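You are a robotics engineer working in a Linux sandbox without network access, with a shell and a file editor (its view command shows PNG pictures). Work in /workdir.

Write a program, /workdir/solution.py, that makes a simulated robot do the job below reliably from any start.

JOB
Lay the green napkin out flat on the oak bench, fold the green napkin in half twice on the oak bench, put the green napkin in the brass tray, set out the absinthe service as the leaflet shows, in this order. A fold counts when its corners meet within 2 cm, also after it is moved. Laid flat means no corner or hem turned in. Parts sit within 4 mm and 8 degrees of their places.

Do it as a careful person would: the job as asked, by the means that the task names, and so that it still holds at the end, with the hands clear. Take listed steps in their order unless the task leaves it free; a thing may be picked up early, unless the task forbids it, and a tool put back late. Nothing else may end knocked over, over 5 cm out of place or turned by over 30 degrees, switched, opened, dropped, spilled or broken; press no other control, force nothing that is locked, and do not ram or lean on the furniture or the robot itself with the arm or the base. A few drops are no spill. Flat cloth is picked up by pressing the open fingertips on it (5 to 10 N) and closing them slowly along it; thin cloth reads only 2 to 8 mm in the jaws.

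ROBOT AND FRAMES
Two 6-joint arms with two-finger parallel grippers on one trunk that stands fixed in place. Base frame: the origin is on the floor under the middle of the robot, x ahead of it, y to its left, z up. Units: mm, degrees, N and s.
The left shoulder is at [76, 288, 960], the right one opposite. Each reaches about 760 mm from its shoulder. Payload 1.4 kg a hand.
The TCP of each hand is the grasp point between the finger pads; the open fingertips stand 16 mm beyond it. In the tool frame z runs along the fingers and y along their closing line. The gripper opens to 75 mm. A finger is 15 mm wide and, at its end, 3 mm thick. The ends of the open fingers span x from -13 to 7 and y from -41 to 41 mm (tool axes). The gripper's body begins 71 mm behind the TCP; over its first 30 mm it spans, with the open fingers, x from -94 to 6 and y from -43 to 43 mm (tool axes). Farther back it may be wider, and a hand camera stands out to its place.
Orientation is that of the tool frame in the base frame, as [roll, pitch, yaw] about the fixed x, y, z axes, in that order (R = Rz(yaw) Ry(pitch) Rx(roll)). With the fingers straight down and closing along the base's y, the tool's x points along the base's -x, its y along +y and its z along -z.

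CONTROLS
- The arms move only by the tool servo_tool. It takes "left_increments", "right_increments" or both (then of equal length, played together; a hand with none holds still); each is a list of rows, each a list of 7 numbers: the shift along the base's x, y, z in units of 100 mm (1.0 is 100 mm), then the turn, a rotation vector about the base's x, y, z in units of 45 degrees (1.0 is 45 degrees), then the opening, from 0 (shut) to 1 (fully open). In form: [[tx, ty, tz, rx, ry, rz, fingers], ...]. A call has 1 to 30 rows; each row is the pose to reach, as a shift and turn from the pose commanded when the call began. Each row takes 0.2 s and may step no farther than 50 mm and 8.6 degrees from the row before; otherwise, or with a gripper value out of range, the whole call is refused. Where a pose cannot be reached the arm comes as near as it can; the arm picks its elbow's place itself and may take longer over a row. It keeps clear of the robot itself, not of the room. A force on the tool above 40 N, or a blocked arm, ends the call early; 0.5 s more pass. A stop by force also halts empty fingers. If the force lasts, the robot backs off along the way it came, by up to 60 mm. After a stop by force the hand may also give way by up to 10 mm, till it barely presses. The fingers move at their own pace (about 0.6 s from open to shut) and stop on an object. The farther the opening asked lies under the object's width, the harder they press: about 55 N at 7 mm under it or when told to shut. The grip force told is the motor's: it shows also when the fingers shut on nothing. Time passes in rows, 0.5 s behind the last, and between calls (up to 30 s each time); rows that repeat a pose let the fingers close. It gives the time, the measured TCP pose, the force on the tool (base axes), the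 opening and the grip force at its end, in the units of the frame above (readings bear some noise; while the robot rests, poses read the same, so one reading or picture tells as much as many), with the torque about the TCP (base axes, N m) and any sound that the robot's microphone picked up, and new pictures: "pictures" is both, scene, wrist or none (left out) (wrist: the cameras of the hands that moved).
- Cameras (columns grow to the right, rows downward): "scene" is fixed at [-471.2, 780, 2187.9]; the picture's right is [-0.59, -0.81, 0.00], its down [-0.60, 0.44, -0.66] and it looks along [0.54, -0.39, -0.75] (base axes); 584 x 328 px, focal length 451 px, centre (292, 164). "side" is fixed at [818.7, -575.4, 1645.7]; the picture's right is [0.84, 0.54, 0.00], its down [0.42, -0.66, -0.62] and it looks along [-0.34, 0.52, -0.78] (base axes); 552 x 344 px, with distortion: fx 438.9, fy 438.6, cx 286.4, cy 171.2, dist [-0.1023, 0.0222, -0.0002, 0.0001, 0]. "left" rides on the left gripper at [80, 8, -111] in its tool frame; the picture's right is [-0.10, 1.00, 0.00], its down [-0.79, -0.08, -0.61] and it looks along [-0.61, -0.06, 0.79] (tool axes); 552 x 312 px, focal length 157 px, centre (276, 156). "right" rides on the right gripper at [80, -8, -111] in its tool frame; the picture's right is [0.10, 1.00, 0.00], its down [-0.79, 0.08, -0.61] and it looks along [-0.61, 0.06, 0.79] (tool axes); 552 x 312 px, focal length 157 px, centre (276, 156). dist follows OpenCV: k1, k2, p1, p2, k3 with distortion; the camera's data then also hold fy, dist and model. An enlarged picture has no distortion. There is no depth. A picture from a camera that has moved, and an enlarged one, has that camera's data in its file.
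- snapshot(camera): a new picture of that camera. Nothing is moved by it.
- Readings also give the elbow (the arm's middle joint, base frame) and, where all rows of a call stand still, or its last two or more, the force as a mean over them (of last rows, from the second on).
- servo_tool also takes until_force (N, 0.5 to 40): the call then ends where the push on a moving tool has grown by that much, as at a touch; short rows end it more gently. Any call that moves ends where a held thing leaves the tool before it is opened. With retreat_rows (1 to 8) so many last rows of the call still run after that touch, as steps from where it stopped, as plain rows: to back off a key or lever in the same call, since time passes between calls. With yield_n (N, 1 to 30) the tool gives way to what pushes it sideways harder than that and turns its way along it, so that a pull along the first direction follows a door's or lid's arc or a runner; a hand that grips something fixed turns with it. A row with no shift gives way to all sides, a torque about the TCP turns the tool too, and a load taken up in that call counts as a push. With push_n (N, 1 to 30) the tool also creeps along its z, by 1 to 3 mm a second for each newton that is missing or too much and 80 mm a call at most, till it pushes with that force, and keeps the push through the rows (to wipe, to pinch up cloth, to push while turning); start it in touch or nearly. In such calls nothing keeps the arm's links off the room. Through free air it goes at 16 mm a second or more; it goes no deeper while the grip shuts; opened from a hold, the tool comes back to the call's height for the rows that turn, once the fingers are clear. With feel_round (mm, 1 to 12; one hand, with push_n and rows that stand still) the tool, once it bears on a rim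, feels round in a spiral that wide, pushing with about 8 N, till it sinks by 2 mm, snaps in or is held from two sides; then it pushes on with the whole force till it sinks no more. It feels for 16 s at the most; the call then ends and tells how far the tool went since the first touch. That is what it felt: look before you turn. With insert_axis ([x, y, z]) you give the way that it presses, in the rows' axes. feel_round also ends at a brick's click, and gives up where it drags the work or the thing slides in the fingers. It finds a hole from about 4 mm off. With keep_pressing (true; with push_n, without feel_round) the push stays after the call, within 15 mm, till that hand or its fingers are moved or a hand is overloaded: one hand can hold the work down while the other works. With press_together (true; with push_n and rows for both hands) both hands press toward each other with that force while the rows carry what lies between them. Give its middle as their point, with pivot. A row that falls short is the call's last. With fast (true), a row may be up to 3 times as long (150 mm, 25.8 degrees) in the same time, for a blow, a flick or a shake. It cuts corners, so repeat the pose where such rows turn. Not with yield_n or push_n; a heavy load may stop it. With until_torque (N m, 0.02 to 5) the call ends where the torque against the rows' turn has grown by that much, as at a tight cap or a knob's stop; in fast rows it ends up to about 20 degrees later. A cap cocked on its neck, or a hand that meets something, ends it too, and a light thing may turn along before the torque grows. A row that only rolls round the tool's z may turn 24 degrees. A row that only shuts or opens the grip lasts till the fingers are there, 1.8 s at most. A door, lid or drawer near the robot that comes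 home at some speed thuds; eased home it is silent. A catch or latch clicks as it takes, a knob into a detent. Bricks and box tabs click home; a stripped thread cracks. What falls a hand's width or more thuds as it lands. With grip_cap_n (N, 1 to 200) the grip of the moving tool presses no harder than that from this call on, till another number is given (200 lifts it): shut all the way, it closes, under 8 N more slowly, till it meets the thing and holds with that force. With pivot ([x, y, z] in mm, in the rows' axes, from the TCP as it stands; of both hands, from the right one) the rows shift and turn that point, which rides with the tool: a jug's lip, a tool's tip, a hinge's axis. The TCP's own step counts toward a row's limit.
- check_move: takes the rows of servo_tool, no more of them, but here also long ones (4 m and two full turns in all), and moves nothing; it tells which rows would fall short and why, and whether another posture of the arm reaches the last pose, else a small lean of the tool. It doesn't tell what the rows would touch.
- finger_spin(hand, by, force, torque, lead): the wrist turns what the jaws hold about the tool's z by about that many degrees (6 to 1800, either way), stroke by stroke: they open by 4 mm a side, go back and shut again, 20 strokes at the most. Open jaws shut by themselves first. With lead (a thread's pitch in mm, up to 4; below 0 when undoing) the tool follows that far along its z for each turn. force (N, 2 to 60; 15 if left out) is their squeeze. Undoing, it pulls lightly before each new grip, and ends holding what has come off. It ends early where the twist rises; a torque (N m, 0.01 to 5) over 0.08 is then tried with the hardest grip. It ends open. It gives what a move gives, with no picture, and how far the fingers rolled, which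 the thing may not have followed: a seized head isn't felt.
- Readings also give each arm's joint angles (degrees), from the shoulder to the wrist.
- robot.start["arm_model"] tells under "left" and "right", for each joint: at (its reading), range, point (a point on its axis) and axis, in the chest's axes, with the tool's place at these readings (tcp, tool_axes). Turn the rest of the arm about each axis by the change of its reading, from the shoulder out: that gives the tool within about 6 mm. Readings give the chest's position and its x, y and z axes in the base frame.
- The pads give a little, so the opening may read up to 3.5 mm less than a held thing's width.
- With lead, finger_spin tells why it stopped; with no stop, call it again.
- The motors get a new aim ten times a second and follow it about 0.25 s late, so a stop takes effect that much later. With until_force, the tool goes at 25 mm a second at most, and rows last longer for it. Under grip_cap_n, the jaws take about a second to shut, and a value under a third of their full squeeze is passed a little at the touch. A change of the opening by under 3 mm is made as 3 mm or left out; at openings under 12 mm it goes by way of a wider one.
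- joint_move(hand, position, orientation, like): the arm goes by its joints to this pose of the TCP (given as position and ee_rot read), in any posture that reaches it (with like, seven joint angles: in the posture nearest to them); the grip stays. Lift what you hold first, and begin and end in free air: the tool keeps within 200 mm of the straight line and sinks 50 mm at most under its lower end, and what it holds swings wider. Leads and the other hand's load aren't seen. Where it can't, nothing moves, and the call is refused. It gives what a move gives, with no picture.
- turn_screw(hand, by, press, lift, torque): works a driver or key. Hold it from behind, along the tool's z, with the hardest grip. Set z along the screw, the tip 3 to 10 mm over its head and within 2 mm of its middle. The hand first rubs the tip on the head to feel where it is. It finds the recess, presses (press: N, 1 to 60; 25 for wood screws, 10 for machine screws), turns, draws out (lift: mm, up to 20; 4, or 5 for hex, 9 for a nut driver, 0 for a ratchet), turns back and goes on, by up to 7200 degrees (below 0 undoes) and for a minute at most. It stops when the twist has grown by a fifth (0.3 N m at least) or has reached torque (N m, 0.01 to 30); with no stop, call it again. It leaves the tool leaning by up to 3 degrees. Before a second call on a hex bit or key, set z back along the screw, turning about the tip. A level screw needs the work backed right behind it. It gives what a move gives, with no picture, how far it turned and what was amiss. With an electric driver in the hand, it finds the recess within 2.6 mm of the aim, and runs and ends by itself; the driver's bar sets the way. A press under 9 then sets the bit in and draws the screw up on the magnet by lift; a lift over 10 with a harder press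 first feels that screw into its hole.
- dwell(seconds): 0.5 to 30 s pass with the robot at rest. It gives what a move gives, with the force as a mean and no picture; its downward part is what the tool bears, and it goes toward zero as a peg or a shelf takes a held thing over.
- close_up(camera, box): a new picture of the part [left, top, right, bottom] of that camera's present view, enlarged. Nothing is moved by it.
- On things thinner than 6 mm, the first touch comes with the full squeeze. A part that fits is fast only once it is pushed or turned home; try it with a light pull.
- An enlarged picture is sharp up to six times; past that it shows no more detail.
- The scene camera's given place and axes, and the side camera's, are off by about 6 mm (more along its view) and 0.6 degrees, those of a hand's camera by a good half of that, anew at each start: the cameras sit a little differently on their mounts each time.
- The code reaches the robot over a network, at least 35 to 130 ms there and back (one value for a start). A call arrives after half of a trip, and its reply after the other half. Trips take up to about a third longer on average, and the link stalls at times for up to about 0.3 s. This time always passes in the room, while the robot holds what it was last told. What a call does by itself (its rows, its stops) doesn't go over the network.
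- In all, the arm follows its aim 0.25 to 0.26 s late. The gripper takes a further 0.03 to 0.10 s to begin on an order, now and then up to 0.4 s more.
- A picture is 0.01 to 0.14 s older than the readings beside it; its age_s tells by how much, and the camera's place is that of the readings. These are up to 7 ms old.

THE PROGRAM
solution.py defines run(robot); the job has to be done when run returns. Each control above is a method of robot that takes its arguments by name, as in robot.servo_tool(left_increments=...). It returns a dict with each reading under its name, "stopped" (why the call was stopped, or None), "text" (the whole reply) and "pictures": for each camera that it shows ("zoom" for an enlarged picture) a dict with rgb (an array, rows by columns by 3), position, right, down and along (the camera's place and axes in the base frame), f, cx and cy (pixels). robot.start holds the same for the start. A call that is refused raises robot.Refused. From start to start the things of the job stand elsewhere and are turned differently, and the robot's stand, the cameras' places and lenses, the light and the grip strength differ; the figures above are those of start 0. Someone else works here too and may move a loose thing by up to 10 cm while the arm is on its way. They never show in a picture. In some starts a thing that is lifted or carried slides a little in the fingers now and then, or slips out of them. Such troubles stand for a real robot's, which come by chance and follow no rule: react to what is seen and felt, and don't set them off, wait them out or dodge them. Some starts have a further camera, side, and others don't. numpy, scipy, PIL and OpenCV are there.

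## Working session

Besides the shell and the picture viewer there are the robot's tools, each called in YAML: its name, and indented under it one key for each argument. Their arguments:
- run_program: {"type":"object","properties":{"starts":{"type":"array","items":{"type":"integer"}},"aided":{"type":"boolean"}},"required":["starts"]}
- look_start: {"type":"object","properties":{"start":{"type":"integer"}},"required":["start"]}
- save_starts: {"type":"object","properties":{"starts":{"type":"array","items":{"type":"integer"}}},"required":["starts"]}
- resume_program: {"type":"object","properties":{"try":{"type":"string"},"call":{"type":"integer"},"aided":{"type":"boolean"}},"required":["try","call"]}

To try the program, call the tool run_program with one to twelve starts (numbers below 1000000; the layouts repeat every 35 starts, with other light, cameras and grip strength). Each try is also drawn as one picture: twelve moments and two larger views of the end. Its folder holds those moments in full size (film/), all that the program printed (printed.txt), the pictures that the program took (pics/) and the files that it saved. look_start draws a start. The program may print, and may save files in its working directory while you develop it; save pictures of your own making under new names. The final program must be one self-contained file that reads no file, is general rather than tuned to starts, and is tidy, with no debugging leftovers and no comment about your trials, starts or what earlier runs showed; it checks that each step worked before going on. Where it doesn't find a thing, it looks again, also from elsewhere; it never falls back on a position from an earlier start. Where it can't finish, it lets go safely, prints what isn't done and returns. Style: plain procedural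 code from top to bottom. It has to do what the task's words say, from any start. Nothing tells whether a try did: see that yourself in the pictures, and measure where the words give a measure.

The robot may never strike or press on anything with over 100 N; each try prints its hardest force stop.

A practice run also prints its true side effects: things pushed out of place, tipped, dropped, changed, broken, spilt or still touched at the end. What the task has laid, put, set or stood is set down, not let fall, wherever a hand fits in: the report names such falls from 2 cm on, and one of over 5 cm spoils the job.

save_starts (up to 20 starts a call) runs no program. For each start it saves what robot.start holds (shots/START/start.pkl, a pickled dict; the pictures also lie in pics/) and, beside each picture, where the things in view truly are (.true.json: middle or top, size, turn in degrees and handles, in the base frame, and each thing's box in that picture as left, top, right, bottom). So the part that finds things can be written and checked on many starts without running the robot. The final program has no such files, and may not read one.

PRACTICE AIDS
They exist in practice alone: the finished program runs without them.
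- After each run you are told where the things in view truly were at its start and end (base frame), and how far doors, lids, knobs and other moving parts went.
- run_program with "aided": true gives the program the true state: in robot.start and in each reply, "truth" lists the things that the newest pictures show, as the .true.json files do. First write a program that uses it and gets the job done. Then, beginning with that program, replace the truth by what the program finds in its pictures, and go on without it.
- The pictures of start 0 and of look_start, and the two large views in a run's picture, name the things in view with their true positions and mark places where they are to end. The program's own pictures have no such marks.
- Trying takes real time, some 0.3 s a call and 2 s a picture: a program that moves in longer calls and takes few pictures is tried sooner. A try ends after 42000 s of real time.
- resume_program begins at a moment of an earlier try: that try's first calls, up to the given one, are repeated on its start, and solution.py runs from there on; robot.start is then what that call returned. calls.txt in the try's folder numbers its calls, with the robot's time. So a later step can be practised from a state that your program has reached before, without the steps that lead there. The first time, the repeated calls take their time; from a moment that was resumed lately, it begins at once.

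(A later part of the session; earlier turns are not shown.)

```bash
cd /workdir; ls; ls dev dev/src; wc -l dev/src/*
```

```text
__pycache__
dev
pics
runs
shots
solution.py
start0
view
dev:
ba.py
ba2.py
base.py
both.py
bright.py
common.py
devlog.py
film.py
free.pkl
last.py
lib.py
m_cap.py
m_tmp.py
m_unfold.py
mk.sh
ortho.py
ortho2.py
osheet.py
plog.py
queue.txt
sheet.py
src
t1.py
t10.py
t11.py
t12.py
t13.py
t14.py
t15.py
t16.py
t17.py
t18.py
t19.py
t2.py
t20.py
t21.py
t22.py
t3.py
t4.py
t5.py
t6.py
t7.py
t8.py
t9.py
tr0.pkl
tr1.pkl
tr2.pkl

dev/src:
00_head.py
10_arm.py
15_plan.py
20_cam.py
25_see_cloth.py
30_cloth.py
35_fold.py
   65 dev/src/00_head.py
  285 dev/src/10_arm.py
  151 dev/src/15_plan.py
  264 dev/src/20_cam.py
   99 dev/src/25_see_cloth.py
  189 dev/src/30_cloth.py
   78 dev/src/35_fold.py
 1131 total
```

```bash
cd /workdir/dev; cat src/00_head.py src/10_arm.py src/15_plan.py
```

```text
"""Spreads and folds the napkin, puts it in the tray and sets out the absinthe service.

Lengths are in mm, angles in degrees, places in the base frame.
"""
import cv2
import numpy as np
from scipy import ndimage
from scipy.optimize import least_squares
from scipy.spatial.distance import cdist
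from scipy.spatial.transform import Rotation
from scipy.stats import theilslopes

X, Y, Z = STILL = np.eye(3)
BENCH = 735.0
ARM = {}
JOB = {}


class Unfinished(Exception):
    """A step that could not be brought to its end."""


# ---------------------------------------------------------------- geometry

def unit(v):
    v = np.asarray(v, float)
    return v / np.maximum(np.linalg.norm(v, axis=-1, keepdims=True), 1e-12)


def length(v):
    return np.linalg.norm(v, axis=-1)


def turn(vector):
    """The rotation matrix of a rotation vector in degrees."""
    return Rotation.from_rotvec(np.radians(vector)).as_matrix()


def turn_of(matrix):
    return np.degrees(Rotation.from_matrix(matrix).as_rotvec())


def heading(v):
    return np.degrees(np.arctan2(v[1], v[0]))


def along(angle):
    angle = np.radians(angle)
    return np.stack([np.cos(angle), np.sin(angle), np.zeros_like(angle)], -1)


def wrap(angle, period=360):
    return (angle + period / 2) % period - period / 2


def at_height(point, z):
    return np.array([point[0], point[1], z], float)


def pointing(yaw=0.0, lean=0.0, lean_to=None):
    """Tool axes: fingers down and closing across `yaw`, their tips leant out towards `lean_to`."""
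    axis = along((yaw if lean_to is None else lean_to) - 90)
    return turn(axis * lean) @ turn(Z * yaw) @ np.diag([-1.0, 1.0, -1.0])


# ---------------------------------------------------------------- arm model

SIDE = {"left": 1.0, "right": -1.0}
SHOULDER = {hand: np.array([60.0, 300.0 * side, 960.0]) for hand, side in SIDE.items()}
UPPER_ARM, FOREARM, FOREARM_BEND, WRIST = 264.0, 252.2, 13.76, 74.0
HAND = np.array([44.0, 0.0, 166.3])
RANGE = np.array([[-148, 173], [-88, 118], [22, 175], [-88, 88], [2, 178], [-118, 118]], float)
SAG = np.array([0, 0.02, 0.04, 0.17, 0.3, 0])
BACKLASH = np.array([0.14, 0.1, 0.0, 0.12, 0.04, 0.08])
DRAG = np.array([1.0, 0.3, 0.3, 0.06, 0.08, 0.1])
STIFFNESS = np.radians([80, 80, 80, 10, 10, 10])
FULL_OPENING = 75.0


def other_hand(hand):
    return "left" if hand == "right" else "right"


def link_angles(q):
    return np.radians([q[..., 1], q[..., 1] + q[..., 2] - FOREARM_BEND, q[..., 1] + q[..., 2] + q[..., 3]])


def forward(hand, q):
    """Place and axes of the tool for one set of joint angles, or for many."""
    side, q = SIDE[hand], np.asarray(q, float)
    yaw = np.radians(-side * q[..., 0])
    upper, fore, wrist = link_angles(q)
    out = 20 + UPPER_ARM * np.sin(upper) + FOREARM * np.sin(fore) + WRIST * np.sin(wrist)
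    up = UPPER_ARM * np.cos(upper) + FOREARM * np.cos(fore) + WRIST * np.cos(wrist)
    axes = Rotation.from_euler("ZYX", np.stack([yaw, wrist, np.radians(side * (90 - q[..., 4]))], -1)).as_matrix()
    axes = axes @ turn(-side * q[..., 5:] * Z)
    return SHOULDER[hand] + np.stack([out * np.cos(yaw), out * np.sin(yaw), up], -1) + axes @ HAND, axes


def joints(hand, place, axes):
    """The joint angles for a tool pose; out of reach, the elbow comes out overstretched."""
    side = SIDE[hand]
    wrist = place - axes @ HAND - SHOULDER[hand]
    yaw = heading(wrist)
    x, _, z = (turn(Z * -yaw) @ axes).T
    pitch = np.arctan2(z[0], z[2]) % (2 * np.pi)
    out, up = length(wrist[:2]) - 20 - WRIST * np.sin(pitch), wrist[2] - WRIST * np.cos(pitch)
    stretch = (out ** 2 + up ** 2 - UPPER_ARM ** 2 - FOREARM ** 2) / (2 * UPPER_ARM * FOREARM)
    bend = np.arccos(np.clip(stretch, -1, 1))
    shoulder = np.degrees(np.arctan2(out, up) - np.arctan2(FOREARM * np.sin(bend), UPPER_ARM + FOREARM * np.cos(bend)))
    elbow = np.degrees(bend - max(0, stretch - 1)) + FOREARM_BEND
    normal = np.array([np.cos(pitch), 0, -np.sin(pitch)])
    return np.array([-side * yaw, shoulder, elbow, np.degrees(pitch) - shoulder - elbow,
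                     90 + side * np.degrees(np.arcsin(np.clip(z[1], -1, 1))),
                     side * np.degrees(np.arctan2(x @ np.cross(normal, z), x @ normal))])


def leeway(hand, place, axes):
    """How many degrees the tightest joint has left at this pose; below 0 it is out of reach."""
    q = joints(hand, place, axes) - ARM[hand]["offset"]
    return min((q - RANGE[:, 0]).min(), (RANGE[:, 1] - q).min())


def weight_on_joints(hand, q):
    """The torques (N m) that the arm's own weight puts on its joints."""
    upper, fore, wrist = np.sin(link_angles(q))
    tilt = np.radians(q[4] - 90)
    on_wrist = wrist * (1.05 + 0.62 * np.cos(tilt)) + 0.07 * np.cos(link_angles(q)[2]) * np.cos(np.radians(q[5]))
    on_elbow = on_wrist + 5.44 * fore
    return np.array([0, on_elbow + 8.93 * upper, on_elbow, on_wrist, -0.62 * np.sin(tilt) * -np.cos(link_angles(q)[2]), 0])


def push_on_joints(hand, q):
    """The torques (N m) that the motors need for the force that the tool is to exert."""
    return ARM[hand]["push"] @ slopes(hand, q)[:3] * np.degrees(0.001)


def slack(hand, q, way):
    """How far the links stand from their motors by sag and backlash, after moving that way."""
    weight = weight_on_joints(hand, q) - push_on_joints(hand, q)
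    return SAG * weight + BACKLASH * np.tanh((weight - DRAG * way) / (0.6 * DRAG))


def friction(hand, q):
    """How far each motor's order has to lead it, to move it backward and to move it forward."""
    usual = np.array([0.42, 0.35 + 0.11 * abs(weight_on_joints(hand, q)[1]), 0.95, 0.8, 0.8, 0.75])
    return ARM[hand]["friction"] * [-usual, usual]


# ---------------------------------------------------------------- moving

def read_pose(hand, reply):
    return np.array(reply[hand + "_position"]), Rotation.from_euler("xyz", reply[hand + "_ee_rot"], degrees=True).as_matrix()


def slopes(hand, q):
    """The tool's shift and turn for a degree of each joint."""
    (place, axes), (places, all_axes) = forward(hand, q), forward(hand, q + 0.01 * np.eye(6))
    return np.c_[places - place, turn_of(all_axes @ axes.T)].T / 0.01


def read_joints(hand, reply):
    """The motors' angles, from their own readings and the reading of the tool's pose together."""
    q = np.delete(reply[hand + "_joint angles"], 2)
    (place, axes), (read_place, read_axes) = forward(hand, q), read_pose(hand, reply)
    noise = np.array([0.12] * 3 + [0.04] * 3)
    table = slopes(hand, q) / noise[:, None]
    return q + np.linalg.solve(table.T @ table + np.eye(6) / 0.035 ** 2, table.T @ (np.r_[read_place - place, turn_of(read_axes @ axes.T)] / noise))


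def take_readings(reply):
    JOB["reply"] = reply
    for hand, arm in ARM.items():
        q = read_joints(hand, reply)
        step = q - arm["motors"]
        arm["way"] = np.clip(arm["way"] + np.where(abs(step) > 0.06, step, 0) / 0.16, -1, 1)
        arm["motors"], arm["opening"] = q, reply[hand + "_opening"]
    return reply


def wake(robot):
    """Sets up what is known of the arms before they have moved."""
    JOB.clear()
    JOB["robot"] = robot
    for hand in SIDE:
        model, camera = robot.start["arm_model"][hand], robot.start["pictures"][hand]
        axes = turn(turn_of(np.array(model["tool_axes"]).T))
        place = np.array(model["tcp"]) + robot.start["chest position"]
        q = read_joints(hand, robot.start)
        ARM[hand] = dict(motors=q, order=q, way=np.zeros(6), offset=np.zeros(6), aim=(place, axes), push=np.zeros(3), friction=np.ones((2, 6)),
                         grip=robot.start[hand + "_opening"], mount_error=np.zeros(6), lens=(camera["f"], np.array(camera["rgb"].shape[1::-1])),
                         mount=(axes.T @ (camera["position"] - place), axes.T @ camera_axes(camera)))
    take_readings(robot.start)


def true_joints(hand):
    arm = ARM[hand]
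    return arm["motors"] + arm["offset"] + slack(hand, arm["motors"], arm["way"])


def tool(hand):
    """Where the tool truly is."""
    return forward(hand, true_joints(hand))


def send(orders, grips, rest=3, **options):
    """Plays joint orders with their openings, for one hand or both, and rests so many rows. Returns the last reply."""
    robot, count = JOB["robot"], max(len(order) for order in orders.values()) + rest
    orders = {hand: np.array([ARM[hand]["order"], *order] + [order[-1]] * (count - len(order))) for hand, order in orders.items()}
    grips = {hand: np.array([ARM[hand]["grip"], *grip] + [grip[-1]] * (count - len(grip))) for hand, grip in grips.items()}
    parts = np.ones(count)
    limit = 2.9 if options.get("fast") else 0.96
    for hand, order in orders.items():
        places, axes = forward(hand, order)
        parts = np.max([parts, length(np.diff(places, axis=0)) / 50 / limit,
                        length(turn_of(axes[1:] @ axes[:-1].transpose(0, 2, 1))) / 8.6 / limit], axis=0)
    times = np.concatenate([k + np.arange(1, n + 1) / n for k, n in enumerate(np.ceil(parts).astype(int))])
    for first in range(0, len(times), 30):
        rows = {}
        for hand, arm in ((hand, ARM[hand]) for hand in orders):
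            table = np.c_[orders[hand], grips[hand]]
            table = np.stack([np.interp(times[first:first + 30], np.arange(count + 1), column) for column in table.T], 1)
            (place, axes), (places, all_axes) = forward(hand, arm["order"]), forward(hand, table[:, :6])
            rows[hand + "_increments"] = np.c_[(places - place) / 100, turn_of(all_axes @ axes.T) / 45,
                                               np.clip(table[:, 6] / FULL_OPENING, 0, 1)].tolist()
            arm["order"], arm["grip"] = table[-1, :6], table[-1, 6]
        reply = take_readings(robot.servo_tool(**rows, **options))
        if reply["stopped"] or "out of reach" in reply["text"]:
            for hand in orders:
                ARM[hand].update(order=ARM[hand]["motors"], aim=tool(hand), push=np.zeros(3))
            reply["stopped"] = reply["stopped"] or "out of reach"
            break
    return reply


def lead_of(hand):
    """By how much each motor's order lies ahead of it against the friction."""
    arm = ARM[hand]
    return arm["order"] - arm["motors"] - push_on_joints(hand, arm["motors"]) / STIFFNESS


def orders_for(hand, path, push=None):
    """The motor orders that take the links along a path of true joint angles, leading the friction.

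    The force that the tool exerts changes evenly to `push` on the way.
    """
    arm = ARM[hand]
    last, lead, way = true_joints(hand), lead_of(hand), arm["way"]
    orders = []
    for q, arm["push"] in zip(path, np.linspace(arm["push"], arm["push"] if push is None else push, len(path) + 1)[1:]):
        moves = abs(q - last) > 0.07
        way = np.where(moves, np.sign(q - last), way)
        lead = np.clip(np.where(moves, 9 * way, lead), *friction(hand, q))
        last = np.where(moves, q, last)
        order = q - arm["offset"] - slack(hand, q, way) + lead + push_on_joints(hand, q) / STIFFNESS
        orders.append(np.clip(order, RANGE[:, 0] - [0, 0, 4, 0, 0, 0], RANGE[:, 1] - 1))
    return orders


def line(start, end, step, count=None):
    """Poses along a straight line, the start left out."""
    spin = turn_of(end[1] @ start[1].T)
    count = count or max(1, int(np.ceil(max(length(end[0] - start[0]) / step, length(spin) / min(7.0, step / 3)))))
    return [(start[0] + (end[0] - start[0]) * k, turn(spin * k) @ start[1]) for k in np.arange(1, count + 1) / count]


def drive(paths, grip=None, push=None, free=True, **options):
    """Takes each hand through its true joint angles, one set a row, easing into the last.

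    A move that ends in free air tells how much friction the joints have.
    """
    starts = {hand: true_joints(hand) for hand in paths}
    paths = {hand: np.array([starts[hand], *path]) for hand, path in paths.items()}
    paths = {hand: [*path[1:-1], *(path[-1] - np.outer([0.45, 0.15, 0], path[-1] - path[-2]))] for hand, path in paths.items()}
    reply = send({hand: orders_for(hand, path, push) for hand, path in paths.items()},
                 {hand: [ARM[hand]["grip"] if grip is None else grip] * len(path) for hand, path in paths.items()}, **options)
    for hand, path in paths.items():
        travel = path[-1] - [starts[hand], *path][-5:][0]
        if free and not reply["stopped"]:
            share = np.where([travel < -0.7, travel > 0.7], np.clip(lead_of(hand) / friction(hand, path[-1]), 0.6, 1.5), 1)
            ARM[hand]["friction"] = np.clip(ARM[hand]["friction"] * share ** 0.4, 0.45, 1.9)
    return reply


def follow(paths, grip=None, **options):
    """Takes each hand through its list of true tool poses, one a row."""
    for hand, path in paths.items():
        ARM[hand]["aim"] = path[-1]
    return drive({hand: [joints(hand, *pose) for pose in path] for hand, path in paths.items()}, grip, **options)


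def move(hand, *stops, step=35, grip=None, **options):
    """Straight lines through stops, each a place or a (place, axes) pair."""
    path = [ARM[hand]["aim"]]
    for stop in stops:
        path += line(path[-1], stop if isinstance(stop, tuple) else (np.asarray(stop, float), path[-1][1]), step)
    return follow({hand: path[1:]}, grip, **options)


def settle(hand, within=1.0, tries=4):
    """Brings the joints that stuck short of the aim up to it anew, from above. Returns the miss."""
    goal = joints(hand, *ARM[hand]["aim"])
    for _ in range(tries):
        q = true_joints(hand)
        effect = slopes(hand, q) * (goal - q) * np.array([1, 1, 1, 1.2, 1.2, 1.2])[:, None]
        if length(effect.sum(1)) < within:
            break
        stuck = length(effect.T) > min(0.45 * within, 0.9 * length(effect.T).max())
        end = np.where(stuck, goal, q)
        back = end - stuck * np.where([0, 1, 1, 1, 0, 0], [0, 1, 1, -1, 0, 0], np.sign(goal - q))
        drive({hand: [back, back, back, (back + end) / 2, end]})
    return length(tool(hand)[0] - ARM[hand]["aim"][0])


def set_fingers(hands, opening, rows=1, **options):
    """Opens or shuts the fingers over so many rows while the arms keep their orders."""
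    hands = [hands] if isinstance(hands, str) else hands
    return send({hand: [ARM[hand]["order"]] * rows for hand in hands},
                {hand: list(np.linspace(ARM[hand]["grip"], opening, rows + 1)[1:]) for hand in hands}, **options)


# Balls, each a middle in the tool's axes and a radius, that cover the hand but for its fingertips.
HAND_BALLS = np.array([[-44, 0, -235, 84], [-44, 0, -166, 62], [-44, 0, -112, 42], [30, 0, -135, 22], [85, 0, -118, 30]]
                      + [[x, y, z, radius] for y in (-30, 30) for x, z, radius in ((-78, -87, 22), (-44, -87, 24), (-10, -87, 22), (-55, -55, 18),
                                                                                  (-20, -50, 24), (-12, -20, 18))], float)


def balls(hand, place, axes):
    """Balls that cover the hand and the forearm."""
    q = joints(hand, place, axes)
    upper, fore, _ = link_angles(q)
    out = along(-SIDE[hand] * q[0])
    elbow = SHOULDER[hand] + (20 + UPPER_ARM * np.sin(upper)) * out + UPPER_ARM * np.cos(upper) * Z
    forearm = elbow + np.outer(np.linspace(0, FOREARM, 5), np.sin(fore) * out + np.cos(fore) * Z)
    return np.r_[np.c_[place + HAND_BALLS[:, :3] @ axes.T, HAND_BALLS[:, 3]], np.c_[forearm, np.full(5, 60)]]


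def clearance(poses, posts=None):
    """The least room that the arms have, from each other, the trunk, the bench and these posts (x, y, radius, top)."""
    parts = [balls(hand, *pose) for hand, pose in poses.items()]
    every = np.concatenate(parts)
    posts = JOB.get("posts", []) if posts is None else posts
    room = min((length(np.maximum(every[:, [0, 2]] - (135, 823), 0)) - 75).min(), (every[:, 2] - every[:, 3]).min() - BENCH)
    if len(posts):
        posts = np.array(posts)
        gaps = np.maximum([cdist(every[:, :2], posts[:, :2]) - posts[:, 2], every[:, 2:3] - posts[:, 3]], 0)
        room = min(room, (np.hypot(*gaps) - every[:, 3:]).min())
    if len(parts) == 2:
        room = min(room, (cdist(parts[0][:, :3], parts[1][:, :3]) - parts[0][:, 3:] - parts[1][:, 3]).min())
    return room


# ---------------------------------------------------------------- finding ways

def strain(hand, place, axes, alone=False):
    """What it costs to hold this pose: nothing in an easy posture with room all round."""
    poses = {hand: (place, axes)} if alone else {hand: (place, axes), other_hand(hand): ARM[other_hand(hand)]["aim"]}
    return 3 * max(0, 54 - joints(hand, place, axes)[2]) + 20 * max(0, 5 - leeway(hand, place, axes)) + 4 * max(0, 5 - clearance(poses))


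def resting(hand):
    """A pose out of the other arm's way."""
    return np.array([330.0, 330 * SIDE[hand], 1010]), pointing(0, 14)


def reaching(hand, place, yaw):
    """Downward tool axes that close across `yaw` as far as the wrist turns, leant out just enough for an easy posture."""
    out = heading(place - SHOULDER[hand])
    for lean in range(0, 85, 2):
        axes = pointing(out + np.clip(wrap(yaw - out), -108, 108), lean, out)
        q = joints(hand, place, axes)
        if q[2] > 55 + max(0, 20 - lean) / 2 and q[3] < 80:
            break
    return axes


def easiest(wishes, start):
    """Poses at the wished places, turned away from the wished axes only as far as reach and room demand, and their cost."""
    def poses(spins):
        return {hand: (place, turn(spin) @ axes) for (hand, (place, axes)), spin in zip(wishes.items(), spins.reshape(-1, 3))}

    def faults(spins):
        both = {**{hand: ARM[hand]["aim"] for hand in SIDE}, **poses(spins)}
        q = np.array([joints(hand, *both[hand]) - ARM[hand]["offset"] for hand in wishes])
        tight = np.maximum(0, np.maximum(RANGE[:, 0] + [6, 6, 34, 6, 6, 6] - q, q - RANGE[:, 1] + 6))
        return np.r_[(spins.reshape(-1, 3) / [14, 14, 7]).ravel(), tight.ravel(), max(0, 16 - clearance(both)) / 1.5]

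    first = np.concatenate([turn_of(start[hand][1] @ axes.T) for hand, (_, axes) in wishes.items()])
    fit = least_squares(faults, first + 0.01, x_scale=10, ftol=0.002, max_nfev=25)
    return poses(fit.x), fit.cost


def yaw_of(hand, pose=None):
    q = joints(hand, *(pose or ARM[hand]["aim"]))
    return -SIDE[hand] * (q[0] - q[5])


def raised(hand, pose, height):
    place = at_height(pose[0], max(height, pose[0][2]))
    return place, pose[1] if strain(hand, place, pose[1], alone=True) == 0 else reaching(hand, place, yaw_of(hand, pose))


def arc(hand, start, end, shares):
    """Poses on the joint-wise way between two poses, the tool kept as high as the lower of them."""
    first, last = joints(hand, *start), joints(hand, *end)
    places, axes = forward(hand, first + np.outer(shares, last - first))
    places[:, 2] = np.maximum(places[:, 2], min(start[0][2], end[0][2]))
    return list(zip(places, axes))


def swing(goals, grip=None, **options):
    """Takes the hands together, joint-wise, to their poses."""
    count = 1
    for hand, goal in goals.items():
        places, axes = map(np.array, zip(*arc(hand, ARM[hand]["aim"], goal, np.linspace(0, 1, 9))))
        count = max(count, 1 + int(8 * max(length(np.diff(places, axis=0)).max() / 42,
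                                           length(turn_of(axes[1:] @ axes[:-1].transpose(0, 2, 1))).max() / 7.6)))
    return follow({hand: arc(hand, ARM[hand]["aim"], goal, np.arange(1, count + 1) / count) for hand, goal in goals.items()}, grip, **options)


def room_on_way(legs):
    """The least clearance on a row of swings."""
    poses, room = {hand: ARM[hand]["aim"] for hand in SIDE}, np.inf
    for leg in legs:
        ways = [arc(hand, poses[hand], leg.get(hand, poses[hand]), np.linspace(0.08, 1, 12)) for hand in SIDE]
        room = min(room, *(clearance(dict(zip(SIDE, pair))) for pair in zip(*ways)))
        poses.update(leg)
    return room


def travel(goals, grip=None):
    """Takes the hands to their poses by the first of some ways that keeps clear of everything."""
    now = {hand: ARM[hand]["aim"] for hand in SIDE}
    enough = min(15, clearance(now) - 2, clearance({**now, **goals}) - 2)
    up, over = ({hand: raised(hand, poses[hand], 950) for hand in goals} for poses in (now, goals))
    ways = [[goals], [up, goals], [over, goals], [up, over, goals]]
    for hand in goals:
        ways += [[up, {hand: resting(hand)}, over, goals], [up, {hand: over[hand]}, over, goals]]
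    ways.append([up, {hand: resting(hand) for hand in goals}, over, goals])
    best = None
    for legs in ways:
        room = room_on_way(legs)
        if best is None or room > best[0]:
            best = room, legs
        if room >= enough:
            break
    print('   travel', len(best[1]), round(best[0])) if len(best[1]) > 1 or best[0] < 0 else None
    for leg in best[1]:
        reply = swing(leg, grip)
    return reply


def glide(poses, step=35, **options):
    """Takes the hands together along straight lines to their poses."""
    count = max(len(line(ARM[hand]["aim"], pose, step)) for hand, pose in poses.items())
    return follow({hand: line(ARM[hand]["aim"], pose, step, count) for hand, pose in poses.items()}, **options)


def shift(ways, step=35, **options):
    return glide({hand: (ARM[hand]["aim"][0] + way, ARM[hand]["aim"][1]) for hand, way in ways.items()}, step, **options)


def raise_by(hands, height, step=35, **options):
    return shift({hand: height * Z for hand in hands}, step, **options)


def viewpoint(hand, target, bearing, slant, distance, alone=False):
    """The easiest pose from which a hand's camera sees the target from that side, clear of its fingers, and its cost."""
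    ray = -(np.sin(np.radians(slant)) * along(bearing) + np.cos(np.radians(slant)) * Z)
    base = turn(slant * along(bearing + 90)) @ pointing()
    best = None
    for roll in range(0, 360, 20):
        for ahead in (0, 10):
            axes = turn(roll * ray) @ base @ turn(ahead * Y)
            pose = target - distance * ray - axes @ ARM[hand]["mount"][0], axes
            cost = strain(hand, *pose, alone) + length(joints(hand, *pose) - joints(hand, *ARM[hand]["aim"])) / 30
            if best is None or cost < best[1]:
                best = pose, cost
    return best


def stand_back(*hands, grip=FULL_OPENING):
    travel({hand: resting(hand) for hand in hands}, grip)


def inspect(hand, points, count=3, slant=25, distance=300, first=None):
    """Enlarged pictures of these points from sides that lie as far apart as the arm can reach."""
    target = (np.min(points, axis=0) + np.max(points, axis=0)) / 2
    home = heading(SHOULDER[hand] - target) if first is None else first
    options = {side: viewpoint(hand, target, home + side, slant, distance) for side in range(-100, 101, 25)}
    limit = max(30, sorted(cost for _, cost in options.values())[count - 1])
    sides = [side for side, (_, cost) in options.items() if cost <= limit]
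    views = []
    for k in np.linspace(0, len(sides) - 1, count).round().astype(int) if count > 1 else [np.argmin(np.abs(sides))]:
        travel({hand: options[sides[k]][0]}, FULL_OPENING)
        views.append(look(hand, points))
    return views


def square_round(middle, half):
    return np.array([at_height(middle, BENCH) + (x, y, 0) for x in (-half, half) for y in (-half, half)])
```

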